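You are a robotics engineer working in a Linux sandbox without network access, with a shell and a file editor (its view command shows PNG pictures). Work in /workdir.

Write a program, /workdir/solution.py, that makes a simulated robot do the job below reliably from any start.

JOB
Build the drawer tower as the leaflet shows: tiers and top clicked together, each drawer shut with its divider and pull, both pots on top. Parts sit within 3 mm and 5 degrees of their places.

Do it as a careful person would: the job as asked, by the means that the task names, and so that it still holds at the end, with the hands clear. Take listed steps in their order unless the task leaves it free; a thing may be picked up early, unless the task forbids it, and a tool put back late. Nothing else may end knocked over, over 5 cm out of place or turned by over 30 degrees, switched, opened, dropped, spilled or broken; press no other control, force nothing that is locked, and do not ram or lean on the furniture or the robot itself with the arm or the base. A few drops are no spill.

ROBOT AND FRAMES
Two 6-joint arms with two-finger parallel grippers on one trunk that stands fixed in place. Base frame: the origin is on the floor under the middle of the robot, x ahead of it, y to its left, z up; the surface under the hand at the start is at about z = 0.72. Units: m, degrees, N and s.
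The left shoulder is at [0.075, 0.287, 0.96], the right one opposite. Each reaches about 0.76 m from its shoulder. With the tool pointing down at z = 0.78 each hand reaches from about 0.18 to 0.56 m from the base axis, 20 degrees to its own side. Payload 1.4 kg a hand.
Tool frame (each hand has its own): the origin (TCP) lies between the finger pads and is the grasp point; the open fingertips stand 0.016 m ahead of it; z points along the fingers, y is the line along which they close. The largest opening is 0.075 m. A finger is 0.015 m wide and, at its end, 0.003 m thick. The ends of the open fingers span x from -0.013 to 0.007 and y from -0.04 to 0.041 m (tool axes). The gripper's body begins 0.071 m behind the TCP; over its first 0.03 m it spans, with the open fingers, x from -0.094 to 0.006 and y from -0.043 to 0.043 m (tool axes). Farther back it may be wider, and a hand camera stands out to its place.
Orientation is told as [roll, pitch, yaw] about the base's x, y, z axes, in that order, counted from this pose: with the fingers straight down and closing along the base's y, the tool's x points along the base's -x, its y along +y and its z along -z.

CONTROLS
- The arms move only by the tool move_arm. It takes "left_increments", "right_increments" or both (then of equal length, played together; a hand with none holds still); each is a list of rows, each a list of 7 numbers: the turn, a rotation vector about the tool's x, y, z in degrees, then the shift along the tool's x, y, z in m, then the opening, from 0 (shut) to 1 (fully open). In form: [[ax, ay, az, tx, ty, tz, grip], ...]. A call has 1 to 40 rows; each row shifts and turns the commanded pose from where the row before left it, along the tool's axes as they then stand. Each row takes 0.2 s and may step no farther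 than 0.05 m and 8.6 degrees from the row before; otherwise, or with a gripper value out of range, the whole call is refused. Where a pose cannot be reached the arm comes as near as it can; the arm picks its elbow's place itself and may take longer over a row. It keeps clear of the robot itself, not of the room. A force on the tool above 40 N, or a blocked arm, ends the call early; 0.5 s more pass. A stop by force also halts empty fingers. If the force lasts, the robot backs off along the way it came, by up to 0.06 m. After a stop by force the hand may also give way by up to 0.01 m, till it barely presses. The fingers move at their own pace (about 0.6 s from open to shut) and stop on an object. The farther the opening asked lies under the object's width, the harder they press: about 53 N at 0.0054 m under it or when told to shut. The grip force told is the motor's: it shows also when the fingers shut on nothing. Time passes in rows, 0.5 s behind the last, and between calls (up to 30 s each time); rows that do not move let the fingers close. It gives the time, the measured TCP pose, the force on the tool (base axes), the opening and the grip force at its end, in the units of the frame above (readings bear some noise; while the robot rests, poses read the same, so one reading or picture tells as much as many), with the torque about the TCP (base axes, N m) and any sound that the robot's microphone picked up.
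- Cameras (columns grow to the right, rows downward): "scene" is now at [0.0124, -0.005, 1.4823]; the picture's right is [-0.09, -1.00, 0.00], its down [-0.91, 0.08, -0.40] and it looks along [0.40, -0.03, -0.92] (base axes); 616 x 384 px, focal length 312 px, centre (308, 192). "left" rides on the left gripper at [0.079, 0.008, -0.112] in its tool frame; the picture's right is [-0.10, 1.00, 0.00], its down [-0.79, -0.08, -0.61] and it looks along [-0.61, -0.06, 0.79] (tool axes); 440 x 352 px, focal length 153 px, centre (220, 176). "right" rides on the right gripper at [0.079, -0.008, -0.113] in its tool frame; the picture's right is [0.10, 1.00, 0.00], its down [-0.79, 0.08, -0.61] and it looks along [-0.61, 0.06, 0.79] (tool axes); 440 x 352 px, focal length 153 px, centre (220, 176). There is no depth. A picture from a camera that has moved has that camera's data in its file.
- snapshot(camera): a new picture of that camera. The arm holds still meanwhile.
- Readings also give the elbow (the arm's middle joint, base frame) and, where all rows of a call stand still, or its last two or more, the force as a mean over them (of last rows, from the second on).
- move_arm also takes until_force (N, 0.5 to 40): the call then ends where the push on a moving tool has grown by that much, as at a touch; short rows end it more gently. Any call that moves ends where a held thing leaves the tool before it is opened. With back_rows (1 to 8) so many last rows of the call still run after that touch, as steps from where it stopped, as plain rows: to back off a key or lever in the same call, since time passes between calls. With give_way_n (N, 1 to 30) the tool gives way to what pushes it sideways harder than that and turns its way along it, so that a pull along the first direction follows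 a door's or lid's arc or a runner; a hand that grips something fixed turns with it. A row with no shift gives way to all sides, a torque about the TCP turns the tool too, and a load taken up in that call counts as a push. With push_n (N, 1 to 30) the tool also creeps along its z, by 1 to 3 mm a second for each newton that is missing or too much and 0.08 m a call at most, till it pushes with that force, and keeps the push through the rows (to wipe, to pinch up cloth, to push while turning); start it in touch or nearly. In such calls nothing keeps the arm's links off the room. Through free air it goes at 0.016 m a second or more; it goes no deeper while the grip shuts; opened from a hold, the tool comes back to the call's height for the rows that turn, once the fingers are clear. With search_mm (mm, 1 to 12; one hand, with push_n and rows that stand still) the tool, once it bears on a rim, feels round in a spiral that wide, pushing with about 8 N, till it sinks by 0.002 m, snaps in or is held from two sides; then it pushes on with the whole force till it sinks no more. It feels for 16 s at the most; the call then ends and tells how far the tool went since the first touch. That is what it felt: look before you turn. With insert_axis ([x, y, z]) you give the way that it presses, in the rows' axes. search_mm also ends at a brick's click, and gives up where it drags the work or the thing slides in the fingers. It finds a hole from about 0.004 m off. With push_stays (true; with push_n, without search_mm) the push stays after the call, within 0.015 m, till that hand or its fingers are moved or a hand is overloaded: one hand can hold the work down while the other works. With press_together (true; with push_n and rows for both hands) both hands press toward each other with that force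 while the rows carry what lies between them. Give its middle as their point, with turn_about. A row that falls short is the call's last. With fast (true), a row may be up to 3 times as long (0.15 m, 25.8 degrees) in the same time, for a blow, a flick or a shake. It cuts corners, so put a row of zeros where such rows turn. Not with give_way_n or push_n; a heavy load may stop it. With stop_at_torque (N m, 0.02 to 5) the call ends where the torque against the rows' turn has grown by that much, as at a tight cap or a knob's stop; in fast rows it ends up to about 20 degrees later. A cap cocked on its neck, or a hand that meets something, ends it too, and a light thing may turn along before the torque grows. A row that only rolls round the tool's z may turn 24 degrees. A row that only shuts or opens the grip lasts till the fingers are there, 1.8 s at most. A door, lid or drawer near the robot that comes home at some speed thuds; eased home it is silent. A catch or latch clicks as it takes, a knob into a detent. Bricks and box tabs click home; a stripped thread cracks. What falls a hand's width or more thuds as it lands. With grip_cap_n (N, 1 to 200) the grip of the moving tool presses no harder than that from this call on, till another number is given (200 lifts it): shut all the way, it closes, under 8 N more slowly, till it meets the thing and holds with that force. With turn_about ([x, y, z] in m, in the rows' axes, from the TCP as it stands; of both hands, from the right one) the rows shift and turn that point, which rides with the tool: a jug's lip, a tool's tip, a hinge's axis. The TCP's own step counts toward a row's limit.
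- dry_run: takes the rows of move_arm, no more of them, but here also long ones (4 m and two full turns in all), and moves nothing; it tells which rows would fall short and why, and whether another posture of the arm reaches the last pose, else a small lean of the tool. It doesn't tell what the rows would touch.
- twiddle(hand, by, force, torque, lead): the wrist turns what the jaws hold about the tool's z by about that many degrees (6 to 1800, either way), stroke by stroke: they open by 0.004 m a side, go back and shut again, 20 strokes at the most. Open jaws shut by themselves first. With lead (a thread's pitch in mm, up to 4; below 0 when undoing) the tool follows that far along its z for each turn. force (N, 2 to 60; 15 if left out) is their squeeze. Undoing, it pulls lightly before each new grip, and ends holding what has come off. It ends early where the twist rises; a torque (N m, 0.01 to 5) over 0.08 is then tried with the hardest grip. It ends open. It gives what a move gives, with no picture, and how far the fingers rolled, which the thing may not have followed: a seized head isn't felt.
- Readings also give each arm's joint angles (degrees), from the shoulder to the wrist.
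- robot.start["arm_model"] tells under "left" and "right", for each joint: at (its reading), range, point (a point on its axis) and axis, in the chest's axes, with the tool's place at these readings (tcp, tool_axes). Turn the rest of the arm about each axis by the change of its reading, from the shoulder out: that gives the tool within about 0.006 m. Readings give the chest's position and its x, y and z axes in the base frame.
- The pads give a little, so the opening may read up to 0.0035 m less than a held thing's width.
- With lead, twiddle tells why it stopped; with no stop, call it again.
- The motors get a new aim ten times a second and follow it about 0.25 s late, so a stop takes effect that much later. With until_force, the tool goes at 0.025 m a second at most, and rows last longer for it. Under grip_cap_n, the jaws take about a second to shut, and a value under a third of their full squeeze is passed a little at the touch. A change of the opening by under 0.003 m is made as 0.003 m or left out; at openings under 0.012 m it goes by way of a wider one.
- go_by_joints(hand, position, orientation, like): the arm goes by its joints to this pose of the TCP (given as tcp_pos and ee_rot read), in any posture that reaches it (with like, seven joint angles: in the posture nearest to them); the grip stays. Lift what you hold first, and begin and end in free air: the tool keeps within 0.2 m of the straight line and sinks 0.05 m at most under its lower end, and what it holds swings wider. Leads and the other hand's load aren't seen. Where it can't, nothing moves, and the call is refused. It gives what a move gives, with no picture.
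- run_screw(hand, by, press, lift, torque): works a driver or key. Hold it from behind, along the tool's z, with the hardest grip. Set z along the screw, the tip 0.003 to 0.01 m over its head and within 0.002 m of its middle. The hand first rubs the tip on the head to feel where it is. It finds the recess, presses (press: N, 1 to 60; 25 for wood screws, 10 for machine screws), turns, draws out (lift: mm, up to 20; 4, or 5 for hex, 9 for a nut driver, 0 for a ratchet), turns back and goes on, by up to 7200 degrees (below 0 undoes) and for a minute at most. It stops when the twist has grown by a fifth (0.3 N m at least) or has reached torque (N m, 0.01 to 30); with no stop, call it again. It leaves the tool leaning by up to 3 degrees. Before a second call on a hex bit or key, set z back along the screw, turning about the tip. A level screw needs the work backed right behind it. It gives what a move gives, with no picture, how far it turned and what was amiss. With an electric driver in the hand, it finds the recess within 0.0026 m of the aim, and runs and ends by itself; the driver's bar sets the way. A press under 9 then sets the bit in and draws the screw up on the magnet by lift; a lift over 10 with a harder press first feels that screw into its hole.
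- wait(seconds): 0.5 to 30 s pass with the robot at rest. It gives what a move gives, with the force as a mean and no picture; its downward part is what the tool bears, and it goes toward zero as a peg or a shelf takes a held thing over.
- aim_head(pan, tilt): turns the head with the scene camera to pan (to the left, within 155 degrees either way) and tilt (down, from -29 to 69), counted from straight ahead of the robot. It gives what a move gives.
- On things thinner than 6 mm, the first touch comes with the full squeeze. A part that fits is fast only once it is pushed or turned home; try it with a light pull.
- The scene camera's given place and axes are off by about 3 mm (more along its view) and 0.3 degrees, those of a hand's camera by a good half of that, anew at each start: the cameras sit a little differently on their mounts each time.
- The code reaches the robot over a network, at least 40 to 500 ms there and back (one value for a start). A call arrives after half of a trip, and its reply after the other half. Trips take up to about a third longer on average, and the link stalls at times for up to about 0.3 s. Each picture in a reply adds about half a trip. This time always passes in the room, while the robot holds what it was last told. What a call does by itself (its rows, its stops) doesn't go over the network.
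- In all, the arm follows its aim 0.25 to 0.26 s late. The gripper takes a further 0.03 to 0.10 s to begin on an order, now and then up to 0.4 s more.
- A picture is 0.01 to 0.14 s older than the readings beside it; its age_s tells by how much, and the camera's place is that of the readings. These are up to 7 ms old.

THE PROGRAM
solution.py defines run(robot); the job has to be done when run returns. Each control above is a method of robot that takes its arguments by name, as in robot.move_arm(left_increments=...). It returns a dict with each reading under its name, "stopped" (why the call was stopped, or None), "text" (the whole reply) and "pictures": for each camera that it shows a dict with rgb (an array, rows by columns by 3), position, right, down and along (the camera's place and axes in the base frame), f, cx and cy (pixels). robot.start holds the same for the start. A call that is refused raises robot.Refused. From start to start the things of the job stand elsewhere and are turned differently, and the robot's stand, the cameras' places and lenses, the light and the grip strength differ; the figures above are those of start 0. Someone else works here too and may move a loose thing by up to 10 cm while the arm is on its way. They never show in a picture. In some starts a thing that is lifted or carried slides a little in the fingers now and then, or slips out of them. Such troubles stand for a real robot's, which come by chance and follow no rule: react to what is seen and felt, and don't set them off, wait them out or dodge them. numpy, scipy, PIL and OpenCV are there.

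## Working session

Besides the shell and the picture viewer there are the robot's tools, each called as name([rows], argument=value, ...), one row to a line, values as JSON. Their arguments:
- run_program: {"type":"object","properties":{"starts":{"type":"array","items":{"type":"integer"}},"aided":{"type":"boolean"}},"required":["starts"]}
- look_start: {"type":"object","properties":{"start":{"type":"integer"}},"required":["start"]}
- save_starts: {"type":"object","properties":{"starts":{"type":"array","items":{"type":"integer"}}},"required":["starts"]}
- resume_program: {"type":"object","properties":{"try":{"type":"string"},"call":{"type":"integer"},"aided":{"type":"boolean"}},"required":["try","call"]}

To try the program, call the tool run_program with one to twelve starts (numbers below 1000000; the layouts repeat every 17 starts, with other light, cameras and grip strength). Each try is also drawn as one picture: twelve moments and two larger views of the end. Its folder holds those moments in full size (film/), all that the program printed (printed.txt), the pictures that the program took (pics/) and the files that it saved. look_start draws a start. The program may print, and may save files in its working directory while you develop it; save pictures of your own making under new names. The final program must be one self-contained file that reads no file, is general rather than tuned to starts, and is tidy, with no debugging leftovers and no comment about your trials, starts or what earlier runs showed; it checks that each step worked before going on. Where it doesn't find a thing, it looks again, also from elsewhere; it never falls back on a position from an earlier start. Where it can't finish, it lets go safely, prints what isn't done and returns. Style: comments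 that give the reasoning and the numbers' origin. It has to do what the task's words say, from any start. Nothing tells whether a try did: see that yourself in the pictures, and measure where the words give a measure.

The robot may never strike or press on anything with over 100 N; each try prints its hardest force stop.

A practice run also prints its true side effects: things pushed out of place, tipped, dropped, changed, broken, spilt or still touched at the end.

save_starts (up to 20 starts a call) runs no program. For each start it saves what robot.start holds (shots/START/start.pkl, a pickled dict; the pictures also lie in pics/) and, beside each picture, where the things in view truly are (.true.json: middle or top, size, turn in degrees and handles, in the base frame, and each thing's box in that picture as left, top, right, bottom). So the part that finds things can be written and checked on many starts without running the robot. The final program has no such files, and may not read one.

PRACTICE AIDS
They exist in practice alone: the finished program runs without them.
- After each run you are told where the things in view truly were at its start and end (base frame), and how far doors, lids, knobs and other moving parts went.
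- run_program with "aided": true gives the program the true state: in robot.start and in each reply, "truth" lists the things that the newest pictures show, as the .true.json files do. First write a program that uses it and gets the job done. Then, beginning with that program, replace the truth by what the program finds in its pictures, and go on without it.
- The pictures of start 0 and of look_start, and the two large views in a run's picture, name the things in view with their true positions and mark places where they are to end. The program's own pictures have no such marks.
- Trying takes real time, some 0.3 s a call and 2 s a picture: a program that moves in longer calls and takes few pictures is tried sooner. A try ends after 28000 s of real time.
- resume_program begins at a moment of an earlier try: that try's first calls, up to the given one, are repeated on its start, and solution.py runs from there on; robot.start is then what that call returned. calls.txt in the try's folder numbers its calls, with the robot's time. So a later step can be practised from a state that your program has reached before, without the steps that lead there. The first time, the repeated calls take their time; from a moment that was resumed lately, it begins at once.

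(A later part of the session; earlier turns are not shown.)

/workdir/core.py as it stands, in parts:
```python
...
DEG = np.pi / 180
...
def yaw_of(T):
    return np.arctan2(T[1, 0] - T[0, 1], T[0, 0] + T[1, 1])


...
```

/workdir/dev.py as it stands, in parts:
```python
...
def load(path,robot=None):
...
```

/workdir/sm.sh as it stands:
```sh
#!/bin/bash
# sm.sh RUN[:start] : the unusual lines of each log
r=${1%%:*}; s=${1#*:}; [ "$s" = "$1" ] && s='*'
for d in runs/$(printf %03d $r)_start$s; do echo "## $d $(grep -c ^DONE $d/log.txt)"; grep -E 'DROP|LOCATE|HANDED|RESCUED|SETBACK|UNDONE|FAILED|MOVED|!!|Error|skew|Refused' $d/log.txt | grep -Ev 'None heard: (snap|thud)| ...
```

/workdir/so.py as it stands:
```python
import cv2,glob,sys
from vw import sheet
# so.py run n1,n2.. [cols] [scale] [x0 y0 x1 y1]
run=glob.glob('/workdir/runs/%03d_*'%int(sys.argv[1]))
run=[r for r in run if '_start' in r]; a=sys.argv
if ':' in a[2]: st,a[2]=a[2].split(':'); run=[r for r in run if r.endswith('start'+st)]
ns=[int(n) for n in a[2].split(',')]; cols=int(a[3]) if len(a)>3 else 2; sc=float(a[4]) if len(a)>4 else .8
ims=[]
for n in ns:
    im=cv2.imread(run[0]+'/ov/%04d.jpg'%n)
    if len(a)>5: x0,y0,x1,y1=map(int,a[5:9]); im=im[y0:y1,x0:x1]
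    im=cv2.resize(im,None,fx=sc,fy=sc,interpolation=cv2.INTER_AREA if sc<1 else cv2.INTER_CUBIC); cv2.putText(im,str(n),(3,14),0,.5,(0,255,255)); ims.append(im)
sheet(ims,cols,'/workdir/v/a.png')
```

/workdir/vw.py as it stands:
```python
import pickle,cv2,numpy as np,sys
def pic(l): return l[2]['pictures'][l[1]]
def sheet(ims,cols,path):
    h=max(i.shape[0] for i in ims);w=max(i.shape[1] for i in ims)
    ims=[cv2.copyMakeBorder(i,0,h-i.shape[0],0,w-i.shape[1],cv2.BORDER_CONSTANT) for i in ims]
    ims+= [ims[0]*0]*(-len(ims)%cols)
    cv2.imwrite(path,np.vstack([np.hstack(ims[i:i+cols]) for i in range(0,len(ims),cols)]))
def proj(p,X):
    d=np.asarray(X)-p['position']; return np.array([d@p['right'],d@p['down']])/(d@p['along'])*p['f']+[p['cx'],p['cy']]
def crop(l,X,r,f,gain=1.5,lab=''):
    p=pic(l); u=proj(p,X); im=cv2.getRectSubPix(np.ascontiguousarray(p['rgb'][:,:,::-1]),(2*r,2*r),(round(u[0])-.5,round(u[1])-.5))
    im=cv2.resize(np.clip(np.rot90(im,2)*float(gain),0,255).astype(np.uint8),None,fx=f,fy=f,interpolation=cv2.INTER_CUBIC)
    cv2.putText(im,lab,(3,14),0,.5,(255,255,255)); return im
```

```bash
cd /workdir; cat src/20_shapes.py | sed -n 60,141p; ./sm.sh 59:9 160 3 60; ./sm.sh 59:13 160 3 40
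```

```text
                    points.append(np.linspace(a, b, int(np.linalg.norm(b - a) / spacing) + 2))
        points = np.vstack(points)
        return points[np.unique((points / spacing * 1.5).round(), axis=0, return_index=True)[1]]


class Shape(Solid):
    """A solid with points along its outer edges, each with the normals of the two faces that meet
    there and the radius to which the edge is rounded. Turned by its period, it is the same again."""

    def __init__(self, boxes, spacing, rounding=0.0, rims=(), lumps=(), posts=(), period=360):
        super().__init__([box(*b[:6]) for b in boxes] + list(lumps))
        edges = []
        limits = np.array([b[:6] for b in boxes], float).reshape(-1, 3, 2)
        for b, axis, i, j in itertools.product(range(len(boxes)), range(3), (0, 1), (0, 1)):
            u, v = [k for k in range(3) if k != axis]
            first, second = np.eye(3)[u] * (2 * i - 1), np.eye(3)[v] * (2 * j - 1)
            low, high = limits[b, axis]
            count = max(1, int((high - low) / spacing))
            points = np.zeros((count, 3))
            points[:, axis] = low + (high - low) * (np.arange(count) + 0.5) / count
            points[:, u], points[:, v] = limits[b, u, i], limits[b, v, j]
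            # An edge of one box is an edge of the whole only where no other box adjoins it.
            for offset in (first - second, second - first, first + second):
                probe = (points + 0.05 * offset)[:, None]
                points = points[~((probe > limits[..., 0]) & (probe < limits[..., 1])).all(2).any(1)]
            radius = boxes[b][6] if len(boxes[b]) > 6 else rounding
            edges += [np.r_[p, first, second, radius] for p in points]
        for x, y, z, radius, outward, up in rims:
            for d in circle(1, 0, int(2 * np.pi * radius / spacing)):
                edges.append(np.r_[d * radius + (x, y, z), d * outward, 0, 0, up, rounding])
        # A cylinder's outline is that of a square post with its four edges rounded all the way.
        for radius, height in posts:
            for a, b, z in itertools.product((-1, 1), (-1, 1), np.arange(spacing, height - 1, spacing)):
                edges.append(np.r_[a * radius, b * radius, z, a, 0, 0, 0, b, 0, radius])
        edges = np.array(edges)
        self.points, self.rounding = edges[:, :3] * MM, edges[:, 9] * MM
        self.first, self.second = edges[:, 3:6], edges[:, 6:9]
        self.outline, self.period = self.skin(8 * MM), period * DEG


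def nearest_alike(shape, T, other):
    """Of the poses that a shape's symmetry makes the same as T, the one nearest to the other."""
    return T @ upright(0, 0, 0, shape.period * np.round(yaw_of(inverse(T) @ other) / shape.period))


TABLE_TOP, BOARD_TOP = 0.72, 0.726  # the work board is 6 mm thick
TIER = Shape(both_sides((43, 52, -62, 62, 6.7, 44)) + [(-52, 52, -62, 62, 0, 6.7), (-43, 43, 57.5, 62, 6.7, 44)], 3, 0.3,
             lumps=[box(x - 2, x + 2, y - 2, y + 2, 44, 50) for x in (-47.5, 47.5) for y in (-45, 55)])
DRAWER = Shape(both_sides((39.4, 42.4, -59.4, 59.4, 4, 35), (11, 39.4, -59.4, -56.4, 4, 35),
                          (35.4, 39.4, 7, 10, 4, 32), (35.4, 39.4, 14, 17, 4, 32))
               + [(-42.4, 42.4, -59.4, 59.4, 0, 4), (-39.4, 39.4, 56.4, 59.4, 4, 35), (-11, 11, -59.4, -56.4, 4, 15.5)],
               3, 0.3)
TRAY = Shape(both_sides((49, 52, -62, 62, 9, 21)) + square_frame(20, -28, 20.6, 22.8, 9, 15)
             + [(-52, 52, -62, 62, 0, 9), (-49, 49, -62, -59, 9, 21), (-49, 49, 59, 62, 9, 21)], 3, 0.3,
             rims=[(-20, 28, 15, 22.7, -1, 1), (-20, 28, 15, 24.9, 1, 1)])
PULL = Shape([(-8, 8, -12, 2, 0, 18.5, 1.5), (-15, 15, 2, 5, 0, 19.5), (-10.5, 10.5, 5, 9, 0, 19.5),
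              (-15, 15, 9, 12, 0, 19.5)], 1.3, 0.7)
DIVIDER = Shape([(-39, 39, -1.5, 1.5, 0, 30)], 1.5, 0.3, period=180)
POT = Shape(square_frame(0, 0, 17, 20, 3, 34) + [(-20, 20, -20, 20, 0, 3)], 2, 0.3, period=90)
CUP = Shape([], 2, 0.3, rims=[(0, 0, 60, 22, 1, 1), (0, 0, 60, 19, -1, 1), (0, 0, 0, 22, 1, -1)], posts=[(22, 60)],
            lumps=[np.vstack([circle(22, 0, 16), circle(22, 60, 16)])], period=1)
HOLDER = Shape([(-30, 30, -7, -2, 0, 9), (-30, 30, 2, 7, 0, 9)], 3)


def finger_slice(z, back, thickness):
    return [(x, y, z) for x in (back, 7) for y in (0, thickness)]


# The gripper in its tool frame: a finger (its pad at y = 0) is a blade that widens and thickens
# toward its root. Behind the fingers come their slide, the motor, and the camera on its stalk.
FINGER_SLICES = [finger_slice(16, -8.5, 3), finger_slice(-12, -33, 8.5), finger_slice(-40, -60, 19),
                 finger_slice(-50, -94, 23), finger_slice(-71, -94, 23)]
FINGERS = {side: Solid([np.array(a + b) * (1, side, 1) for a, b in zip(FINGER_SLICES, FINGER_SLICES[1:])])
           for side in (-1, 1)}
PALM = Solid([box(-94, 7, -43, 43, -101, -63), box(-80, -8, -36, 36, -215, -101)])
STALK = Solid([box(64, 100, -24, 24, -135, -98), box(-8, 70, -12, 12, -150, -115)])
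# The plate that carries both arms, in the base frame.
PLATE = Solid([box(-70, 160, -415, 415, 782, 850)])
# Where the leaflet may be, counted from the middle of the board with x toward its far edge.
LEAFLET = Solid([[(x + lean, y, z) for x in (205, 400) for y in (-260, 260) for lean, z in ((0, 0), (70, 300))]])


## runs/059_start9 0
DROP drawer row 4 of 13 at [0.429 0.132 0.822] n=73
 LOCATE n=86 drawer views 4 found True fallen True tilt 28 true tilt 28 z 43 err [-2. -1. -1.]
 RESCUED drawer
DROP pink tier row 4 of 17 at [0.563 0.216 0.811] n=180
 LOCATE n=193 pink views 4 found True fallen False tilt 0 true tilt 0 z 25 err [-3. 0. 0.]
DROP drawer row 14 of 15 at [0.431 0.009 0.845] n=232
 LOCATE n=245 drawer views 4 found True fallen True tilt 89 true tilt 90 z 42 err [-2. 0. 1.]
 LOCATE n=268 drawer views 4 found True fallen False tilt 0 true tilt 0 z 17 err [-3. 1. 0.]
 RESCUED drawer
DROP teal tier row 2 of 23 at [0.515 0.19 0.867] n=346
 LOCATE n=359 teal views 4 found True fallen False tilt 0 true tilt 0 z 25 err [-3. 0. 0.]
DROP drawer row 5 of 15 at [0.452 0.307 0.879] n=409
 LOCATE n=422 drawer views 4 found True fallen False tilt 0 true tilt 0 z 17 err [-3. 0. 0.]
DROP top tray row 7 of 12 at [ 0.472 -0.026 0.901] n=499
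 LOCATE n=512 top_tray views 4 found True fallen False tilt 0 true tilt 0 z 10 err [-3. 1. 0.]
 grasp top_tray right skew [14. 0.] [24. 60. 27.] x [1. 0. 0.] w 3.0 n=525
DROP top tray row 5 of 13 at [ 0.429 -0.06 0.916] n=527
 LOCATE n=540 top_tray views 4 found True fallen False tilt 0 true tilt 0 z 10 err [-3. 1. 0.]
DROP top tray row 8 of 10 at [0.313 0.013 0.891] n=552
 LOCATE n=570 top_tray views 4 found False fallen False tilt 0 true tilt 0 z 10 err [-57. 8. 123.]
 LOCATE n=576 top_tray views 4 found False fallen False tilt 0 true tilt 0 z 10 err [-60. 20. 0.]
 LOCATE n=586 top_tray views 4 found False fallen False tilt 0 true tilt 0 z 10 err [-80. -26. 95.]
 LOCATE n=592 top_tray views 4 found False fallen False tilt 0 true tilt 0 z 10 err [-57. -50. 120.]
 LOCATE n=600 top_tray views 4 found False fallen False tilt 0 true tilt 0 z 10 err [-36. 23. 123.]
 LOCATE n=606 top_tray views 4 found False fallen False tilt 0 true tilt 0 z 10 err [-52. 52. 0.]
 LOCATE n=620 top_tray views 4 found False fallen False tilt 0 true tilt 0 z 10 err [ 45. -14. 120.]
 LOCATE n=626 top_tray views 4 found False fallen False tilt 0 true tilt 0 z 10 err [ 61. -15. 87.]
 LOCATE n=634 top_tray views 4 found False fallen False tilt 0 true tilt 0 z 10 err [ 28. 39. 100.]
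 LOCATE n=640 top_tray views 4 found False fallen False tilt 0 true tilt 0 z 10 err [-1. 68. 89.]
 LOCATE n=649 top_tray views 4 found False fallen False tilt 0 true tilt 0 z 10 err [-20. -12. 0.]
 LOCATE n=655 top_tray views 4 found False fallen False tilt 0 true tilt 0 z 10 err [-32. 48. 0.]
SETBACK n=655 no top tray is to be found [nearest]
 LOCATE n=671 top_tray views 4 found False fallen False tilt 0 true tilt 0 z 10 err [-60. 5. 123.]
 LOCATE n=677 top_tray views 4 found False fallen False tilt 0 true tilt 0 z 10 err [-64. 16. 0.]
 LOCATE n=687 top_tray views 4 found False fallen False tilt 0 true tilt 0 z 10 err [-81. -25. 100.]
 LOCATE n=693 top_tray views 4 found False fallen False tilt 0 true tilt 0 z 10 err [-58. -53. 120.]
 LOCATE n=701 top_tray views 4 found False fallen False tilt 0 true tilt 0 z 10 err [-32. 24. 120.]
 LOCATE n=707 top_tray views 4 found False fallen False tilt 0 true tilt 0 z 10 err [-52. 48. 0.]
 LOCATE n=721 top_tray views 4 found False fallen False tilt 0 true tilt 0 z 10 err [ 55. -21. 122.]
 LOCATE n=727 top_tray views 4 found False fallen False tilt 0 true tilt 0 z 10 err [-2. 8. 89.]
 LOCATE n=735 top_tray views 4 found False fallen False tilt 0 true tilt 0 z 10 err [26. 42. 98.]
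 LOCATE n=741 top_tray views 4 found False fallen False tilt 0 true tilt 0 z 10 err [30. 1. 89.]
 LOCATE n=750 top_tray views 4 found False fallen False tilt 0 true tilt 0 z 10 err [-23. -9. 0.]
 LOCATE n=756 top_tray views 4 found False fallen False tilt 0 true tilt 0 z 10 err [-35. 51. 0.]
SETBACK n=756 no top tray is to be found [nearest]
 LOCATE n=772 top_tray views 4 found False fallen False tilt 0 true tilt 0 z 10 err [-66. 5. 123.]
 LOCATE n=778 top_tray views 4 found False fallen False tilt 0 true tilt 0 z 10 err [-71. 15. 0.]
 LOCATE n=788 top_tray views 4 found False fallen False tilt 0 true tilt 0 z 10 err [-67. -40. 109.]
 LOCATE n=794 top_tray views 4 found False fallen False tilt 0 true tilt 0 z 10 err [-90. -18. 119.]
 LOCATE n=802 top_tray views 4 found False fallen False tilt 0 true tilt 0 z 10 err [-32. 30. 120.]
 LOCATE n=808 top_tray views 4 found False fallen False tilt 0 true tilt 0 z 10 err [-63. 39. 0.]
 LOCATE n=822 top_tray views 4 found False fallen False tilt 0 true tilt 0 z 10 err [ 53. -18. 118.]
 LOCATE n=828 top_tray views 4 found True fallen True tilt 17 true tilt 0 z 10 err [ 5. 1. -2.]
SETBACK n=833 the top tray is not in its place [rescue, fetch, take, inspect]
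UNDONE
## runs/059_start13 0
DROP drawer row 8 of 18 at [0.355 0.1 0.814] n=84
 LOCATE n=97 drawer views 4 found True fallen True tilt 23 true tilt 23 z 39 err [-5. 1. 1.]
 RESCUED drawer
DROP pink tier row 5 of 33 at [0.446 0.301 0.808] n=205
 LOCATE n=218 pink views 4 found True fallen True tilt 20 true tilt 20 z 42 err [-6. 1. 0.]
 RESCUED pink
DROP drawer row 5 of 22 at [0.349 0.251 0.847] n=287
 LOCATE n=300 drawer views 4 found True fallen False tilt 0 true tilt 0 z 17 err [-5. 1. 0.]
DROP teal tier row 12 of 16 at [ 0.402 -0.056 0.846] n=378
SETBACK n=380 the arm was stopped on its way [build_in, look_from_aside, travel_to, travel, go]
 insert teal 1 FAILED [ 2.3 0.2 7.1 -0.2 -1.1 0.1] true [1.4 0.1 7. 0. ] tilt 1
DROP drawer row 12 of 26 at [ 0.391 -0.204 0.906] n=420
 LOCATE n=433 drawer views 4 found True fallen True tilt 56 true tilt 57 z 45 err [-4. -0. 1.]
 LOCATE n=457 drawer views 4 found True fallen False tilt 0 true tilt 0 z 17 err [-4. -1. 0.]
 RESCUED drawer
 insert divider 1 FAILED [ 4.4 1.1 19. 0.6 0.6 -0.2] true [-0.1 0. 18.5 0. ] tilt 6
 insert divider -1 FAILED [ 5. 0.8 23.8 -0. -1.3 -0. ] true [-0.9 0.7 23.5 0. ] tilt 10
 insert divider 2 FAILED [ 4.5 1.1 21.7 0.3 0.4 -0.2] true [-0.9 0.7 21.5 0. ] tilt 9
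 insert divider -2 FAILED [ 5.4 0.9 23.1 0.2 -1.5 -0. ] true [-1.5 -0.1 21.5 0. ] tilt 11
SETBACK n=556 the tower is not in its place [build_in, look_from_aside]
 insert divider 1 FAILED [-0.7 4.4 -1.2 0.1 -0.2 -0. ] true ?
DROP top tray row 4 of 10 at [ 0.5 -0.116 0.877] n=593
 LOCATE n=606 top_tray views 4 found True fallen False tilt 0 true tilt 0 z 10 err [-3. 0. 0.]
DROP top tray row 3 of 11 at [ 0.517 -0.157 0.898] n=617
 LOCATE n=630 top_tray views 4 found True fallen False tilt 0 true tilt 0 z 10 err [-5. 1. 0.]
DROP top tray row 2 of 11 at [ 0.532 -0.19 0.899] n=640
 LOCATE n=652 top_tray views 4 found True fallen False tilt 0 true tilt 0 z 10 err [-5. 0. 0.]
DROP top tray row 8 of 9 at [0.416 0.005 0.891] n=660
 LOCATE n=673 top_tray views 4 found True fallen True tilt 63 true tilt 64 z 60 err [-5. 1. 1.]
 LOCATE n=697 top_tray views 4 found True fallen False tilt 0 true tilt 0 z 10 err [-5. 0. 0.]
 RESCUED top_tray
DROP top tray row 10 of 13 at [ 0.395 -0.063 0.897] n=708
 LOCATE n=721 top_tray views 4 found True fallen True tilt 76 true tilt 76 z 53 err [-5. -0. 1.]
 LOCATE n=746 top_tray views 4 found True fallen False tilt 0 true tilt 0 z 10 err [-5. 0. 0.]
 RESCUED top_tray
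 insert clip_pot -1 FAILED [-0.8 0.6 3.2 -0.3 -0.5 0.2] true [-1.4 1.5 6.5 0. ] tilt 5
 insert clip_pot -1 FAILED [-0.6 5.1 4.6 4.8 -0.3 0.1] true [-0.6 3.6 5.5 0. ] tilt 5
SETBACK n=852 a drawer would not shut [shut]
SETBACK n=871 a drawer would not shut [shut]
SETBACK n=890 a drawer would not shut [shut]
```

```bash
cd /workdir; grep -n -A14 'LOCATE n=828' runs/059_start9/log.txt | cut -c1-220; ls runs/059_start9/ov | tail -12; python3 so.py 59 9:566,570,824,828,831,833 3 0.6 2>&1 | tail -1
```

```text
445: LOCATE n=828 top_tray views 4 found True fallen True tilt 17 true tilt 0 z 10 err [ 5.  1. -2.]
446-== checkpoint r828 call 828 t=1987 real 3762
447-  look 833 0.3s  LOST:top_tray
448-SETBACK n=833 the top tray is not in its place ['advance', 'rescue', 'fetch', 'take', 'inspect']
449-== checkpoint b833 call 833 t=2009 real 3797
450-Setback: the top tray is not in its place
451-UNDONE ['the top tray is not built in', 'the clip pot is not built in', 'the pen cup is not built in', 'a drawer was not seen shut', 'a drawer was not seen shut', 'a drawer was not seen shut']
0806.jpg
0808.jpg
0811.jpg
0814.jpg
0816.jpg
0818.jpg
0820.jpg
0822.jpg
0824.jpg
0826.jpg
0828.jpg
0833.jpg
```

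```bash
cd /workdir; python3 so.py 59 9:564,570,824,826,828,833 3 0.6 2>&1 | tail -1; sed -n 425,447p runs/059_start9/log.txt | cut -c1-200; tail -12 runs/059_start9/calls.txt | cut -c1-200
```

```text
  look 800 0.2s 
  look 802 0.2s 
 LOCATE n=802 top_tray views 4 found False fallen False tilt 0 true tilt 0 z 10 err [-32.  30. 120.]
  look 804 0.2s 
  look 806 0.2s 
  look 808 0.2s 
 LOCATE n=808 top_tray views 4 found False fallen False tilt 0 true tilt 0 z 10 err [-63.  39.   0.]
  look 811 0.0s 
 survey n=811 1 wanted; not met: ['top_tray']
  look 814 0.0s 
 survey n=814 1 wanted; not met: ['top_tray']
  look 816 0.2s 
 survey n=816 1 wanted; not met: ['top_tray']
  look 818 0.2s 
  look 820 0.2s purple_tier:58/0.78/0.63
  look 822 0.2s 
 LOCATE n=822 top_tray views 4 found False fallen False tilt 0 true tilt 0 z 10 err [ 53. -18. 118.]
  look 824 0.2s 
  look 826 0.3s 
  look 828 0.2s 
 LOCATE n=828 top_tray views 4 found True fallen True tilt 17 true tilt 0 z 10 err [ 5.  1. -2.]
== checkpoint r828 call 828 t=1987 real 3762
  look 833 0.3s  LOST:top_tray
824 1977.3 s snapshot
825 1981.7 s move_arm
826 1981.7 s snapshot
827 1987.0 s move_arm
828 1987.1 s snapshot
829 2004.0 s move_arm
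830 2008.1 s move_arm
831 2008.2 s snapshot
832 2009.4 s move_arm
833 2009.5 s snapshot
834 2012.0 s move_arm
835 2016.1 s move_arm
```

View /workdir/v/a.png

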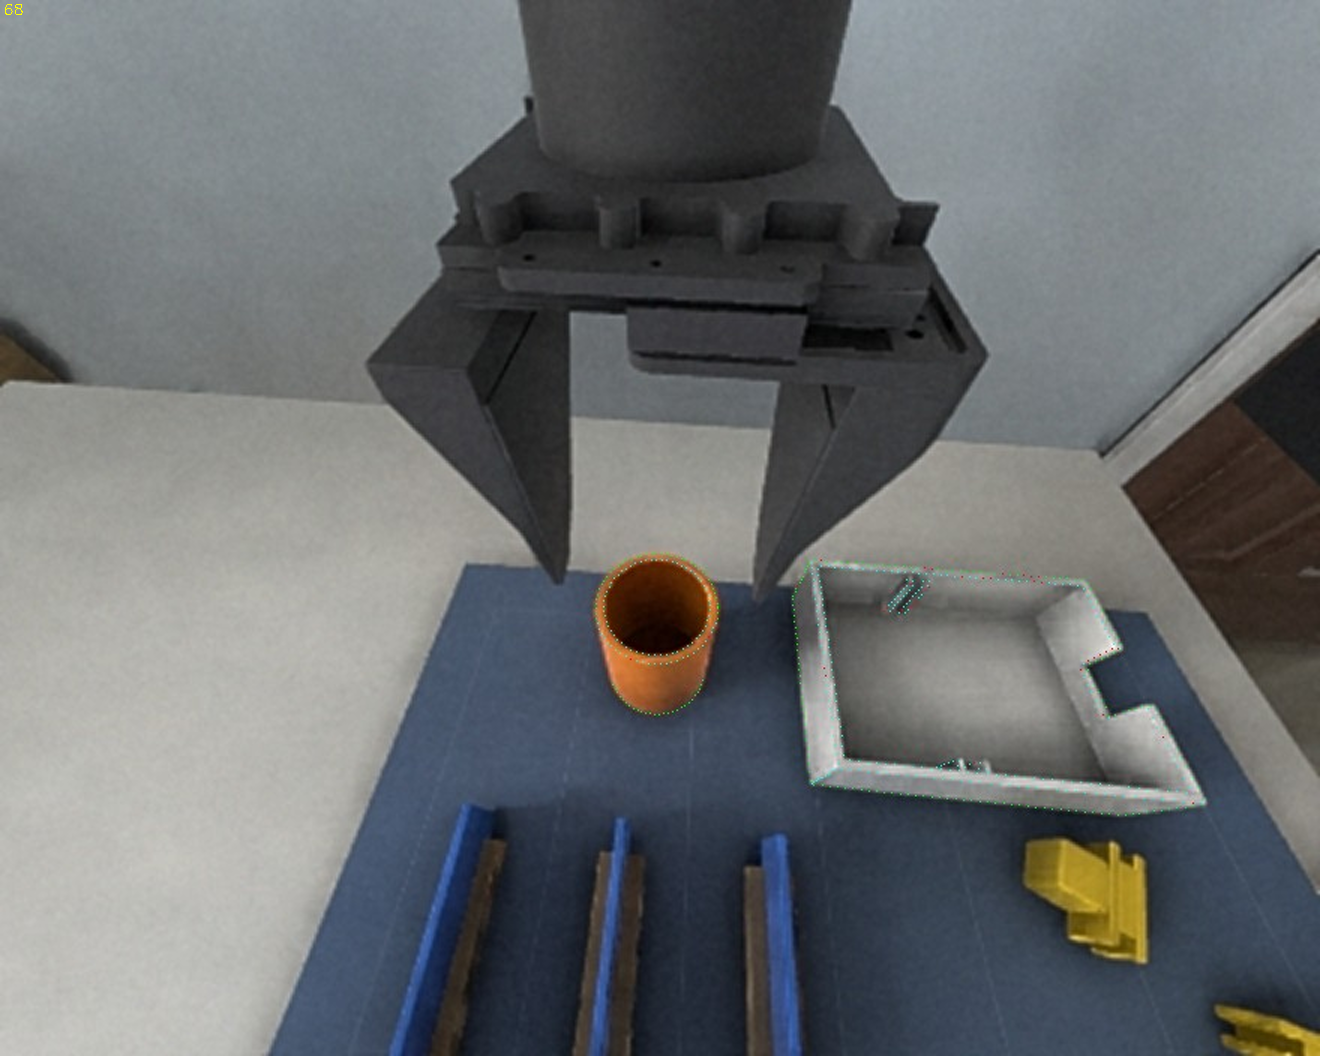

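```bash
cd /workdir; ls runs/059_start9/ov | awk -F. '$1>=548 && $1<=580' | tr '\n' ' '; sed -n '/n=552/,/LOCATE n=576/p' runs/059_start9/log.txt | cut -c1-200; python3 so.py 59 9:824,826,828,833 2 0.6
```

```text
0566.jpg 0568.jpg 0570.jpg 0572.jpg 0574.jpg 0576.jpg 0578.jpg 0580.jpg DROP top tray row 8 of 10 at [0.313 0.013 0.891] n=552
!! [553 t=984 move_arm] None heard: thud, thud, thud
SETBACK n=554 the top tray has slipped out ['advance', 'build_in', 'look_from_aside', 'travel_to', 'travel', 'go', 'check_grip']
== checkpoint b554 call 554 t=984 real 1395
Setback: the top tray has slipped out
 survey n=564 0 wanted; not met: []
  look 566 0.3s 
  look 568 0.6s 
  look 570 0.8s 
 LOCATE n=570 top_tray views 4 found False fallen False tilt 0 true tilt 0 z 10 err [-57.   8. 123.]
  look 572 0.3s 
  look 574 0.2s 
  look 576 0.2s purple_tier:43/0.98/0.98
 LOCATE n=576 top_tray views 4 found False fallen False tilt 0 true tilt 0 z 10 err [-60.  20.   0.]
```

```bash
cd /workdir; python3 so.py 59 9:566,570,576,824,828,833 3 0.55
```

```text
(no output)
```

View /workdir/v/a.png

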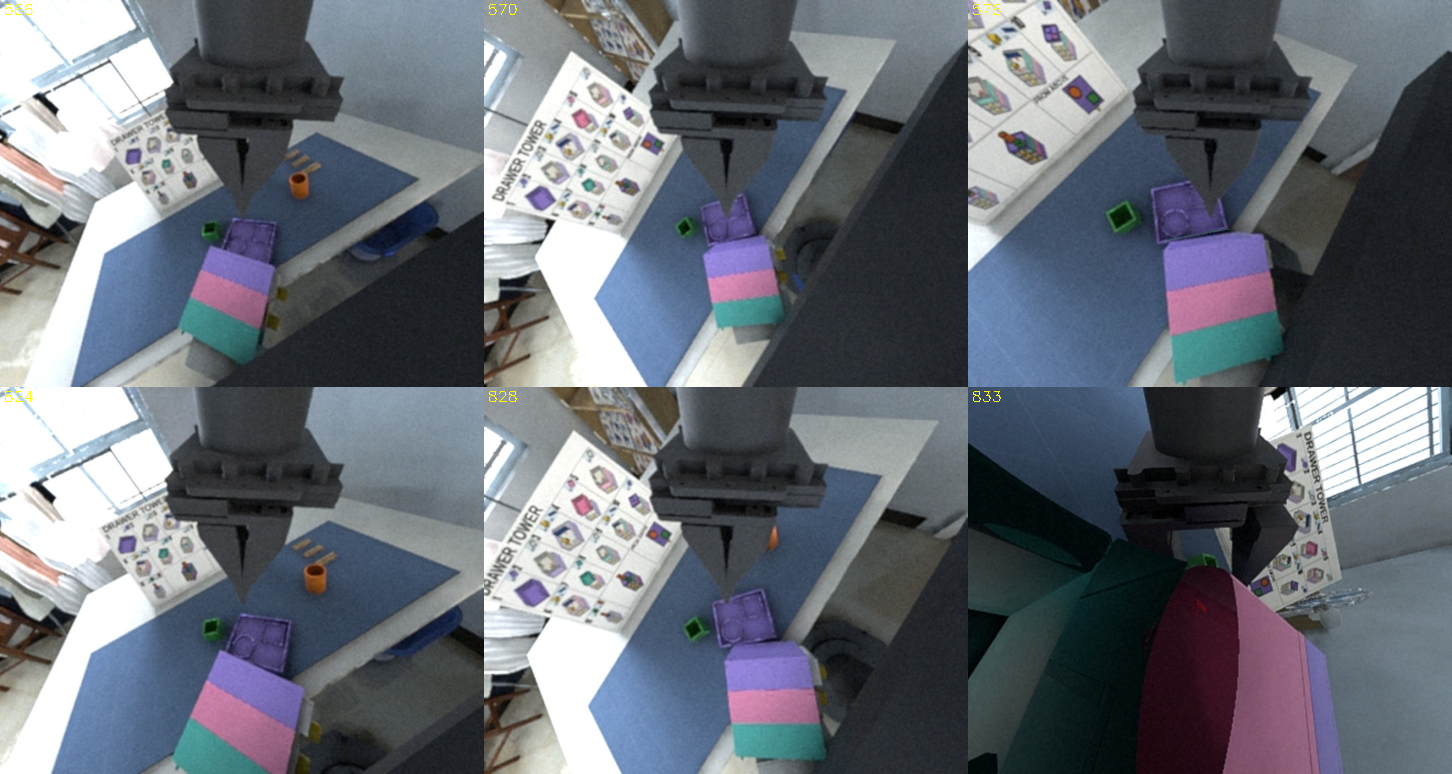

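```bash
cd /workdir; cat > e4.py <<'F'
from dev import *
import sys
m=pickle.load(open('/workdir/runs/%s/meta.pkl'%sys.argv[1],'rb'))
for x in m:
    if x['n'] in map(int,sys.argv[2].split(',')):
        print(x['n'],'believed base',x['things'][0][0][:3,3].round(3),round(yaw_of(x['things'][0][0])/DEG))
        for t in x['truth'] or []:
            if any(k in t['name'] for k in sys.argv[3].split(',')): print('   ',t['name'],np.round(t['centre'],3),'yaw',t['yaw'],'tilt',t['tilt'])
F
python3 e4.py 059_start9 549,551,566,570,824,833 tier,tray; sed -n 548,566p runs/059_start9/calls.txt; grep -n -B8 'n=552' runs/059_start9/log.txt | cut -c1-200
```

```text
566 believed base [ 0.364 -0.02   0.726] -44
    drawer tier [0.288 0.033 0.782] yaw -180.0 tilt 99
    drawer tier [0.258 0.065 0.775] yaw -180.0 tilt 99
    drawer tier [0.228 0.097 0.768] yaw 180.0 tilt 99
    top tray [ 0.372 -0.008  0.736] yaw -42.0 tilt 0
570 believed base [ 0.364 -0.02   0.726] -44
    drawer tier [0.287 0.033 0.782] yaw -180.0 tilt 99
    drawer tier [0.258 0.065 0.775] yaw -180.0 tilt 99
    drawer tier [0.228 0.097 0.768] yaw 180.0 tilt 99
    top tray [ 0.372 -0.008  0.736] yaw -42.0 tilt 0
824 believed base [ 0.364 -0.019  0.726] -44
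    drawer tier [0.284 0.026 0.781] yaw -180.0 tilt 98
    drawer tier [0.257 0.06  0.775] yaw -180.0 tilt 98
    drawer tier [0.229 0.094 0.769] yaw 180.0 tilt 98
    top tray [ 0.375 -0.011  0.736] yaw -43.0 tilt 0
833 believed base [ 0.364 -0.019  0.726] -44
    drawer tier [0.284 0.026 0.781] yaw 180.0 tilt 98
    drawer tier [0.257 0.06  0.775] yaw 180.0 tilt 98
    drawer tier [0.229 0.094 0.769] yaw 180.0 tilt 98
    top tray [ 0.375 -0.011  0.736] yaw -43.0 tilt 0
548 976.5 s move_arm
549 977.7 s move_arm
550 978.6 s move_arm
551 980.0 s move_arm
552 982.7 s move_arm
553 983.5 s move_arm
554 984.5 s move_arm
555 986.5 s move_arm
556 990.3 s move_arm
557 990.4 s snapshot
558 998.8 s move_arm
559 998.9 s snapshot
560 1012.6 s move_arm
561 1012.6 s snapshot
562 1019.9 s snapshot
563 1023.7 s move_arm
564 1023.7 s snapshot
565 1027.6 s move_arm
566 1027.7 s snapshot
252- survey n=534 0 wanted; not met: []
253-  look 536 0.1s drawer:100/0.98/0.96 teal_tier:151/0.98/0.94 pink_tier:59/0.97/0.97 purple_tier:46/1.00/1.00
254-  look 538 0.1s drawer:69/0.97/0.97 teal_tier:177/0.90/0.93 pink_tier:61/1.00/1.00 purple_tier:61/1.00/1.00
255-  look 540 0.2s drawer:42/1.00/0.93 teal_tier:115/0.98/0.98 pink_tier:26/1.00/1.00 purple_tier:29/1.00/1.00
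256- LOCATE n=540 top_tray views 4 found True fallen False tilt 0 true tilt 0 z 10 err [-3.  1.  0.]
257-STEP top_tray [ 0.478 -0.094] n=540
258-  look 545 0.0s 
259- grasp top_tray right  [50.  8. 27.] x [ 0. -1.  0.] w 2.1 n=550
260:DROP top tray row 8 of 10 at [0.313 0.013 0.891] n=552
```

```bash
cd /workdir; sed -n '/STEP divider.*n=5[01]/,/DROP top tray row 4/p' runs/059_start13/log.txt | cut -c1-210; grep -c 'insert divider' runs/0[4-5]*_start*/log.txt | awk -F: '{s+=$2} END{print s}'; grep 'insert divider.*FAILED' runs/0[4-5]*_start*/log.txt | cut -c1-170
```

```text
STEP divider [ 0.519 -0.37 ] n=501
  look 503 0.1s top_tray:23/1.00/0.96
  look 507 0.1s top_tray:27/0.78/0.82 drawer:11/0.91/0.92 teal_tier:11/0.91/0.94 divider:104/1.00/0.91
 grasp divider right  [-8.  0. 33.] x [-1.  0.  0.] w 1.8 n=512
  look 515 0.3s divider:55/0.87/0.89 teal_tier:171/0.94/0.96 drawer:80/1.00/0.98 pink_tier:58/0.98/0.98 purple_tier:41/1.00/1.00 JUMP divider [-2.8  0.4 -1.1 -1.   5.3  0.2]
  look 518 0.2s divider:55/0.87/0.90 teal_tier:162/0.99/0.98 drawer:70/1.00/0.99 pink_tier:63/0.95/0.95 purple_tier:49/0.98/0.98
  look 524 0.4s divider:39/0.95/0.94 teal_tier:158/0.99/0.99 drawer:59/0.97/0.98 pink_tier:67/0.99/0.99 purple_tier:65/0.98/0.98
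 insert divider 1 FAILED [ 4.4  1.1 19.   0.6  0.6 -0.2] true [-0.1  0.  18.5  0. ] tilt 6
  look 527 0.8s divider:34/1.00/0.93 purple_tier:63/1.00/1.00 LOST:teal_tier LOST:drawer LOST:pink_tier
  look 530 0.5s top_tray:30/1.00/0.98 divider:34/1.00/0.97 teal_tier:166/0.98/0.98 drawer:61/1.00/0.96 pink_tier:68/0.99/0.99 purple_tier:67/1.00/1.00
  look 533 0.2s divider:30/1.00/0.94 teal_tier:160/0.97/0.97 drawer:55/1.00/0.98 pink_tier:67/0.99/0.99 purple_tier:67/0.99/0.99
 insert divider -1 FAILED [ 5.   0.8 23.8 -0.  -1.3 -0. ] true [-0.9  0.7 23.5  0. ] tilt 10
  look 536 0.2s top_tray:20/1.00/0.96 divider:36/0.94/0.86 teal_tier:175/0.99/0.99 drawer:83/0.99/0.99 pink_tier:65/1.00/1.00 purple_tier:63/0.97/0.97
  look 539 0.2s divider:34/0.94/0.94 teal_tier:162/0.98/0.98 drawer:68/0.99/0.99 pink_tier:65/0.98/0.98 purple_tier:62/0.98/0.98
  look 542 0.3s teal_tier:160/0.97/0.97 drawer:55/1.00/0.96 pink_tier:67/1.00/1.00 purple_tier:65/0.98/0.98 LOST:divider
 insert divider 2 FAILED [ 4.5  1.1 21.7  0.3  0.4 -0.2] true [-0.9  0.7 21.5  0. ] tilt 9
  look 545 0.9s top_tray:18/1.00/0.95 divider:33/0.91/0.86 purple_tier:65/1.00/1.00 LOST:teal_tier LOST:drawer LOST:pink_tier
  look 548 0.4s top_tray:27/0.78/0.81 divider:33/0.94/0.89 pink_tier:69/0.94/0.94 purple_tier:67/0.97/0.97 LOST:teal_tier LOST:drawer
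  look 553 0.4s teal_tier:160/0.96/0.97 drawer:55/0.85/0.81 pink_tier:67/1.00/1.00 purple_tier:67/1.00/1.00 LOST:divider
 insert divider -2 FAILED [ 5.4  0.9 23.1  0.2 -1.5 -0. ] true [-1.5 -0.1 21.5  0. ] tilt 11
  look 556 1.0s top_tray:20/1.00/1.00 divider:34/0.88/0.85 LOST:teal_tier LOST:drawer LOST:pink_tier LOST:purple_tier
SETBACK n=556 the tower is not in its place ['advance', 'build_in', 'look_from_aside']
== checkpoint b556 call 556 t=897 real 1337
Setback: the tower is not in its place
!! [558 t=903 move_arm] None heard: thud
STEP divider [ 0.26  -0.426] n=560
  look 562 0.5s divider:55/0.73/0.80 teal_tier:176/0.99/0.99 pink_tier:64/0.97/0.97 purple_tier:55/1.00/1.00 LOST:drawer
  look 565 0.5s divider:60/0.87/0.86 teal_tier:164/0.99/0.97 pink_tier:68/1.00/1.00 LOST:drawer LOST:purple_tier JUMP divider [ 2.5 -0.1  1.1  0.1 -4.5  0.3]
  look 570 0.4s teal_tier:154/0.99/0.99 pink_tier:67/0.97/0.97 purple_tier:65/0.91/0.91 LOST:divider LOST:drawer
 insert divider 1 FAILED [-0.7  4.4 -1.2  0.1 -0.2 -0. ] true ?
  look 573 0.2s divider:60/0.88/0.91 teal_tier:175/0.99/0.99 pink_tier:55/0.98/0.98 purple_tier:50/1.00/1.00 LOST:drawer
  look 576 0.2s divider:60/0.77/0.81 teal_tier:160/1.00/0.98 pink_tier:50/0.96/0.96 purple_tier:48/1.00/1.00 LOST:drawer
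  look 579 0.4s teal_tier:153/1.00/0.99 pink_tier:66/0.92/0.92 purple_tier:64/0.97/0.97 LOST:divider LOST:drawer
 insert divider -1 OK [ 0.   3.8  0.3  0.3 -0.2 -0. ] true ?
  look 582 0.2s teal_tier:164/0.99/0.98 pink_tier:65/0.92/0.92 purple_tier:57/1.00/1.00 divider:55/0.85/0.88 LOST:drawer JUMP drawer [ 0.   3.8  0.   0.  -0.   0. ]
 built divider [-0.   0.1  0.  -0.5 -0.   0.2] true ?
== checkpoint s11 call 582 t=933 real 1391
STEP top_tray [ 0.536 -0.225] n=583
  look 587 0.5s teal_tier:89/0.96/0.89
 grasp top_tray right  [-16. -60.  27.] x [1. 0. 0.] w 2.1 n=591
!! [593 t=946 move_arm] None heard: thud
DROP top tray row 4 of 10 at [ 0.5   -0.116  0.877] n=593
233
runs/040_start236/log.txt: insert divider 1 FAILED [-0.1  0.5 10.5  0.2 -0.5  0.2] true [ 0.7  1.4 11.5  0. ] tilt 4
runs/040_start236/log.txt: insert divider -1 FAILED [-0.5  0.1 10.4  0.2  0.1  0. ] true [ 0.5  0.  11.5  0. ] tilt 4
runs/040_start236/log.txt: insert divider 1 FAILED [-0.3  0.3  7.8 -0.2 -0.3  0.1] true [0.5 0.  8.5 0. ] tilt 3
runs/040_start236/log.txt: insert divider -1 FAILED [-0.9  0.6  6.3  0.2 -0.2  0. ] true [-0.2  0.7  7.5  0. ] tilt 3
runs/040_start236/log.txt: insert divider 1 FAILED [-0.4  0.3  7.8  0.  -0.1 -0.1] true [-0.2  0.7  8.5  0. ] tilt 3
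runs/040_start236/log.txt: insert divider 1 FAILED [ 6.5  0.1 23.4  0.6 -2.2 -0.6] true [ 4.  -0.6 29.5  0. ] tilt 5
runs/040_start236/log.txt: insert divider -1 FAILED [-1.6  1.4 24.6  0.6  0.4  0.3] true [-2.1  1.4 32.5  0. ] tilt 2
runs/040_start236/log.txt: insert divider 1 FAILED [ 2.5  0.7 21.2  0.2 -0.2 -0.2] true [ 1.4  0.7 28.5 -1. ] tilt 3
runs/040_start236/log.txt: insert divider -1 FAILED [-2.7  2.  24.1  0.5  0.1  0.3] true [-4.2  2.1 32.5  0. ] tilt 3
runs/040_start236/log.txt: insert divider 1 FAILED [ 4.1  2.3 20.9  0.1 -0.2 -0.5] true [ 2.8  2.1 28.5 -1. ] tilt 3
runs/040_start236/log.txt: insert divider 1 FAILED [ 3.   0.4 23.8  0.2 -1.2 -0.1] true [ 4.7  1.5 31.5  0. ] tilt 1
runs/040_start238/log.txt: insert divider 1 FAILED [ 2.3  0.8 26.7  0.3 -1.1  0.4] true [ 4.2  0.7 28.5  0. ] tilt 3
runs/040_start238/log.txt: insert divider -1 FAILED [-1.1  0.   4.6 -0.3 -0.4  0.2] true [-0.   0.7  5.5  0. ] tilt 3
runs/040_start244/log.txt: insert divider 1 FAILED [-1.4  1.4 28.7  0.7 -0.7  0.1] true [ 4.2  0.7 29.5  1. ] tilt 1
runs/040_start244/log.txt: insert divider -1 FAILED [-4.6  0.1 -0.2 -0.3  0.5  0.2] true [0.  0.7 0.5 1. ] tilt 1
runs/040_start244/log.txt: insert divider 1 FAILED [-1.6 -0.3 28.9  0.2 -0.3  0.1] true [ 2.8 -0.7 30.5  1. ] tilt 0
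runs/040_start244/log.txt: insert divider -1 FAILED [-2.4  1.  26.7 -0.6 -3.4  0.4] true [ 2.8  0.7 27.5  1. ] tilt 3
runs/040_start244/log.txt: insert divider 1 FAILED [-1.7  1.5 28.8  0.9 -0.3  0.1] true [ 3.5  1.4 30.5  0. ] tilt 1
runs/040_start244/log.txt: insert divider 1 FAILED [ 1.7  0.2 27.1 -0.5  3.2 -0.2] true [-2.1  0.  26.5  0. ] tilt 3
runs/040_start244/log.txt: insert divider -1 FAILED [ 1.2  1.8 28.5  0.4  0.   0.4] true [-3.5  1.4 29.5  0. ] tilt 1
runs/040_start244/log.txt: insert divider 1 FAILED [ 4.5  0.4 -0.2 -0.4  0.1 -0.2] true [-0.7  0.   0.5  0. ] tilt 1
runs/040_start244/log.txt: insert divider -1 FAILED [ 1.7  1.2 28.5  0.5  0.1 -0.1] true [-3.5  1.4 29.5  0. ] tilt 1
runs/040_start244/log.txt: insert divider 1 FAILED [ 1.1  0.9 26.6  0.2  2.1 -0.1] true [-2.8  0.7 28.5  0. ] tilt 3
runs/040_start244/log.txt: insert divider 1 FAILED [-1.3 -0.3 28.1  0.1 -0.1  0.1] true [ 4.2 -0.7 29.5  0. ] tilt 1
runs/040_start244/log.txt: insert divider -1 FAILED [-4.3  0.3 -0.7 -0.6  0.3  0.1] true [0.7 0.  0.5 0. ] tilt 1
runs/040_start244/log.txt: insert divider 1 FAILED [-1.7  0.1 28.3  0.3 -0.1  0.4] true [ 3.5  0.  29.5  0. ] tilt 1
runs/040_start244/log.txt: insert divider -1 FAILED [-1.7  1.3 27.4  0.4 -1.2 -0. ] true [ 3.5  1.4 29.5  0. ] tilt 2
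runs/040_start244/log.txt: insert divider 1 FAILED [-1.8  0.1 27.8  0.5 -0.6  0.1] true [ 3.5  0.  29.5  0. ] tilt 1
runs/040_start244/log.txt: insert divider 1 FAILED [ 4.5  0.5 -0.6 -0.3  0.3 -0.2] true [0.  0.7 0.5 0. ] tilt 1
runs/040_start244/log.txt: insert divider -1 FAILED [ 1.8  1.9 27.7  0.7  0.4 -0.3] true [-2.8  2.1 29.5  0. ] tilt 2
runs/040_start244/log.txt: insert divider 1 FAILED [ 1.4  0.4 26.8  0.3  1.7 -0.2] true [-2.8 -0.7 28.5  0. ] tilt 3
runs/040_start244/log.txt: insert divider -1 FAILED [ 2.  -0.1 28.   0.4  0.   0. ] true [-3.5  0.  29.5  0. ] tilt 1
runs/040_start244/log.txt: insert divider 1 FAILED [ 1.7  0.4 26.6  0.1  1.8 -0.2] true [-2.1  0.  28.5  0. ] tilt 3
runs/040_start244/log.txt: insert divider 1 FAILED [-1.3  1.  27.6  0.4  0.1  0.1] true [ 4.9  1.4 29.5  0. ] tilt 1
runs/040_start244/log.txt: insert divider -1 FAILED [-4.6  0.5 -1.5 -0.3  0.5 -0. ] true [0.  0.7 0.5 0. ] tilt 1
runs/040_start244/log.txt: insert divider 1 FAILED [-1.9 -0.3 27.6  0.1 -0.2  0.4] true [ 4.2 -0.7 29.5  0. ] tilt 1
runs/040_start244/log.txt: insert divider -1 FAILED [-2.5  1.1 25.9 -0.2 -3.4  0.3] true [ 2.8  0.7 27.5  0. ] tilt 4
runs/040_start244/log.txt: insert divider 1 FAILED [-2.1  0.6 27.6  0.4  0.1  0.2] true [ 2.8  0.7 29.5  0. ] tilt 1
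runs/040_start244/log.txt: insert divider 1 FAILED [ 3.2  0.4 26.1 -0.1  1.6 -0.3] true [-2.1  0.  27.5  0. ] tilt 3
runs/040_start244/log.txt: insert divider -1 FAILED [ 2.   0.9 27.3  0.3  0.1 -0.2] true [-4.2  0.7 29.5  0. ] tilt 2
runs/040_start244/log.txt: insert divider 1 FAILED [ 2.9 -0.5 26.1  0.   1.7 -0.1] true [-2.8 -0.7 28.5  0. ] tilt 3
runs/040_start244/log.txt: insert divider -1 FAILED [ 2.   1.  27.1  0.  -0.1  0.2] true [-3.1  0.7 29.5  1. ] tilt 1
runs/040_start244/log.txt: insert divider 1 FAILED [ 1.8  0.  26.1 -0.1  1.4 -0.1] true [-3.5  0.  28.5  0. ] tilt 3
runs/040_start245/log.txt: insert divider 1 FAILED [-2.   0.9 29.5  0.5  0.4 -0.4] true [-2.1  1.4 30.5  0. ] tilt 1
runs/048_start4/log.txt: insert divider 1 FAILED [-1.4  1.4 30.6 -0.   0.3  0. ] true [-3.5  1.4 30.5  1. ] tilt 180
runs/048_start4/log.txt: insert divider -1 FAILED [ 1.   0.3 31.2  0.1 -0.7  0. ] true [-1.4  0.7 31.5  1. ] tilt 179
runs/048_start6/log.txt: insert divider 1 FAILED [ 4.4 -1.  26.9 -0.1 -0.6  0.4] true [ 4.4 -0.8 30.5  0. ] tilt 178
runs/048_start8/log.txt: insert divider 1 FAILED [ 2.7  0.8 18.5  0.3 -2.4  0. ] true [-0.7  0.  16.5 -1. ] tilt 175
runs/054_start10/log.txt: insert divider 1 FAILED [-0.5 -0.1 28.1  0.1  2.1  0.2] true [-1.4 -0.7 28.5  0. ] tilt 178
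runs/059_start13/log.txt: insert divider 1 FAILED [ 4.4  1.1 19.   0.6  0.6 -0.2] true [-0.1  0.  18.5  0. ] tilt 6
runs/059_start13/log.txt: insert divider -1 FAILED [ 5.   0.8 23.8 -0.  -1.3 -0. ] true [-0.9  0.7 23.5  0. ] tilt 10
runs/059_start13/log.txt: insert divider 2 FAILED [ 4.5  1.1 21.7  0.3  0.4 -0.2] true [-0.9  0.7 21.5  0. ] tilt 9
runs/059_start13/log.txt: insert divider -2 FAILED [ 5.4  0.9 23.1  0.2 -1.5 -0. ] true [-1.5 -0.1 21.5  0. ] tilt 11
runs/059_start13/log.txt: insert divider 1 FAILED [-0.7  4.4 -1.2  0.1 -0.2 -0. ] true ?
```

```bash
cd /workdir; grep -h -A3 'JUMP divider' runs/04[1-9]_start*/log.txt runs/05*_start*/log.txt | grep -E 'JUMP divider|insert divider' | sed -E 's/ (teal|pink|purple)_tier:[0-9./]*//g; s/ (drawer|top_tray):[0-9./]*//g' | cut -c1-150 | head -60; python3 so.py 59 13:507,515,518,565 4 2.2 360 280 520 480
```

```text
  look 288 0.2s divider:104/0.98/0.80 JUMP divider [ 4.  -1.1  0.  -0.   0.  -0.5]
  look 159 0.0s divider:56/0.91/0.86 JUMP divider [-1.5  0.3  0.   0.   0.   2.8]
  look 173 0.1s divider:148/0.94/0.79 JUMP divider [ 3.  -1.7  0.   0.   0.  -0.2]
  look 255 0.1s divider:111/0.99/0.99 JUMP divider [ 0.8  0.3 -2.7  0.6  0.4 -0.2]
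  look 157 0.1s divider:103/0.90/0.89 JUMP divider [ 1.  -0.4 -2.6  0.3 -0.4  0.1]
  look 378 0.2s divider:55/0.80/0.83 JUMP divider [-2.1  0.2 -1.8 -0.4  4.8  0. ]
 insert divider 1 FAILED [ 2.7  0.8 18.5  0.3 -2.4  0. ] true [-0.7  0.  16.5 -1. ] tilt 175
  look 386 0.7s divider:55/0.76/0.77 LOST:drawer JUMP divider [-0.9  0.  -2.  -0.1 -3.4  0. ]
 insert divider -1 OK [ 2.   0.3  3.  -0.3 -0.8 -0.3] true [-0.9  0.  -0.5  0. ] tilt 180
  look 191 0.1s divider:125/0.97/0.97 JUMP divider [-0.5 -0.1 -0.1 -0.   2.5 -1.2]
  look 443 0.1s divider:123/1.00/1.00 JUMP divider [ 4.9  0.6  0.9 -0.1 -0.8 -0.2]
  look 447 0.2s divider:128/1.00/1.00 JUMP divider [ 1.4 -1.1  3.   0.2 -0.5  0.1]
  look 515 0.3s divider:55/0.87/0.89 JUMP divider [-2.8  0.4 -1.1 -1.   5.3  0.2]
 insert divider 1 FAILED [ 4.4  1.1 19.   0.6  0.6 -0.2] true [-0.1  0.  18.5  0. ] tilt 6
  look 565 0.5s divider:60/0.87/0.86 LOST:drawer LOST:purple_tier JUMP divider [ 2.5 -0.1  1.1  0.1 -4.5  0.3]
 insert divider 1 FAILED [-0.7  4.4 -1.2  0.1 -0.2 -0. ] true ?
  look 472 0.1s divider:76/0.84/0.81 JUMP divider [-2.8  0.2  0.  -0.   0.  -0.1]
```

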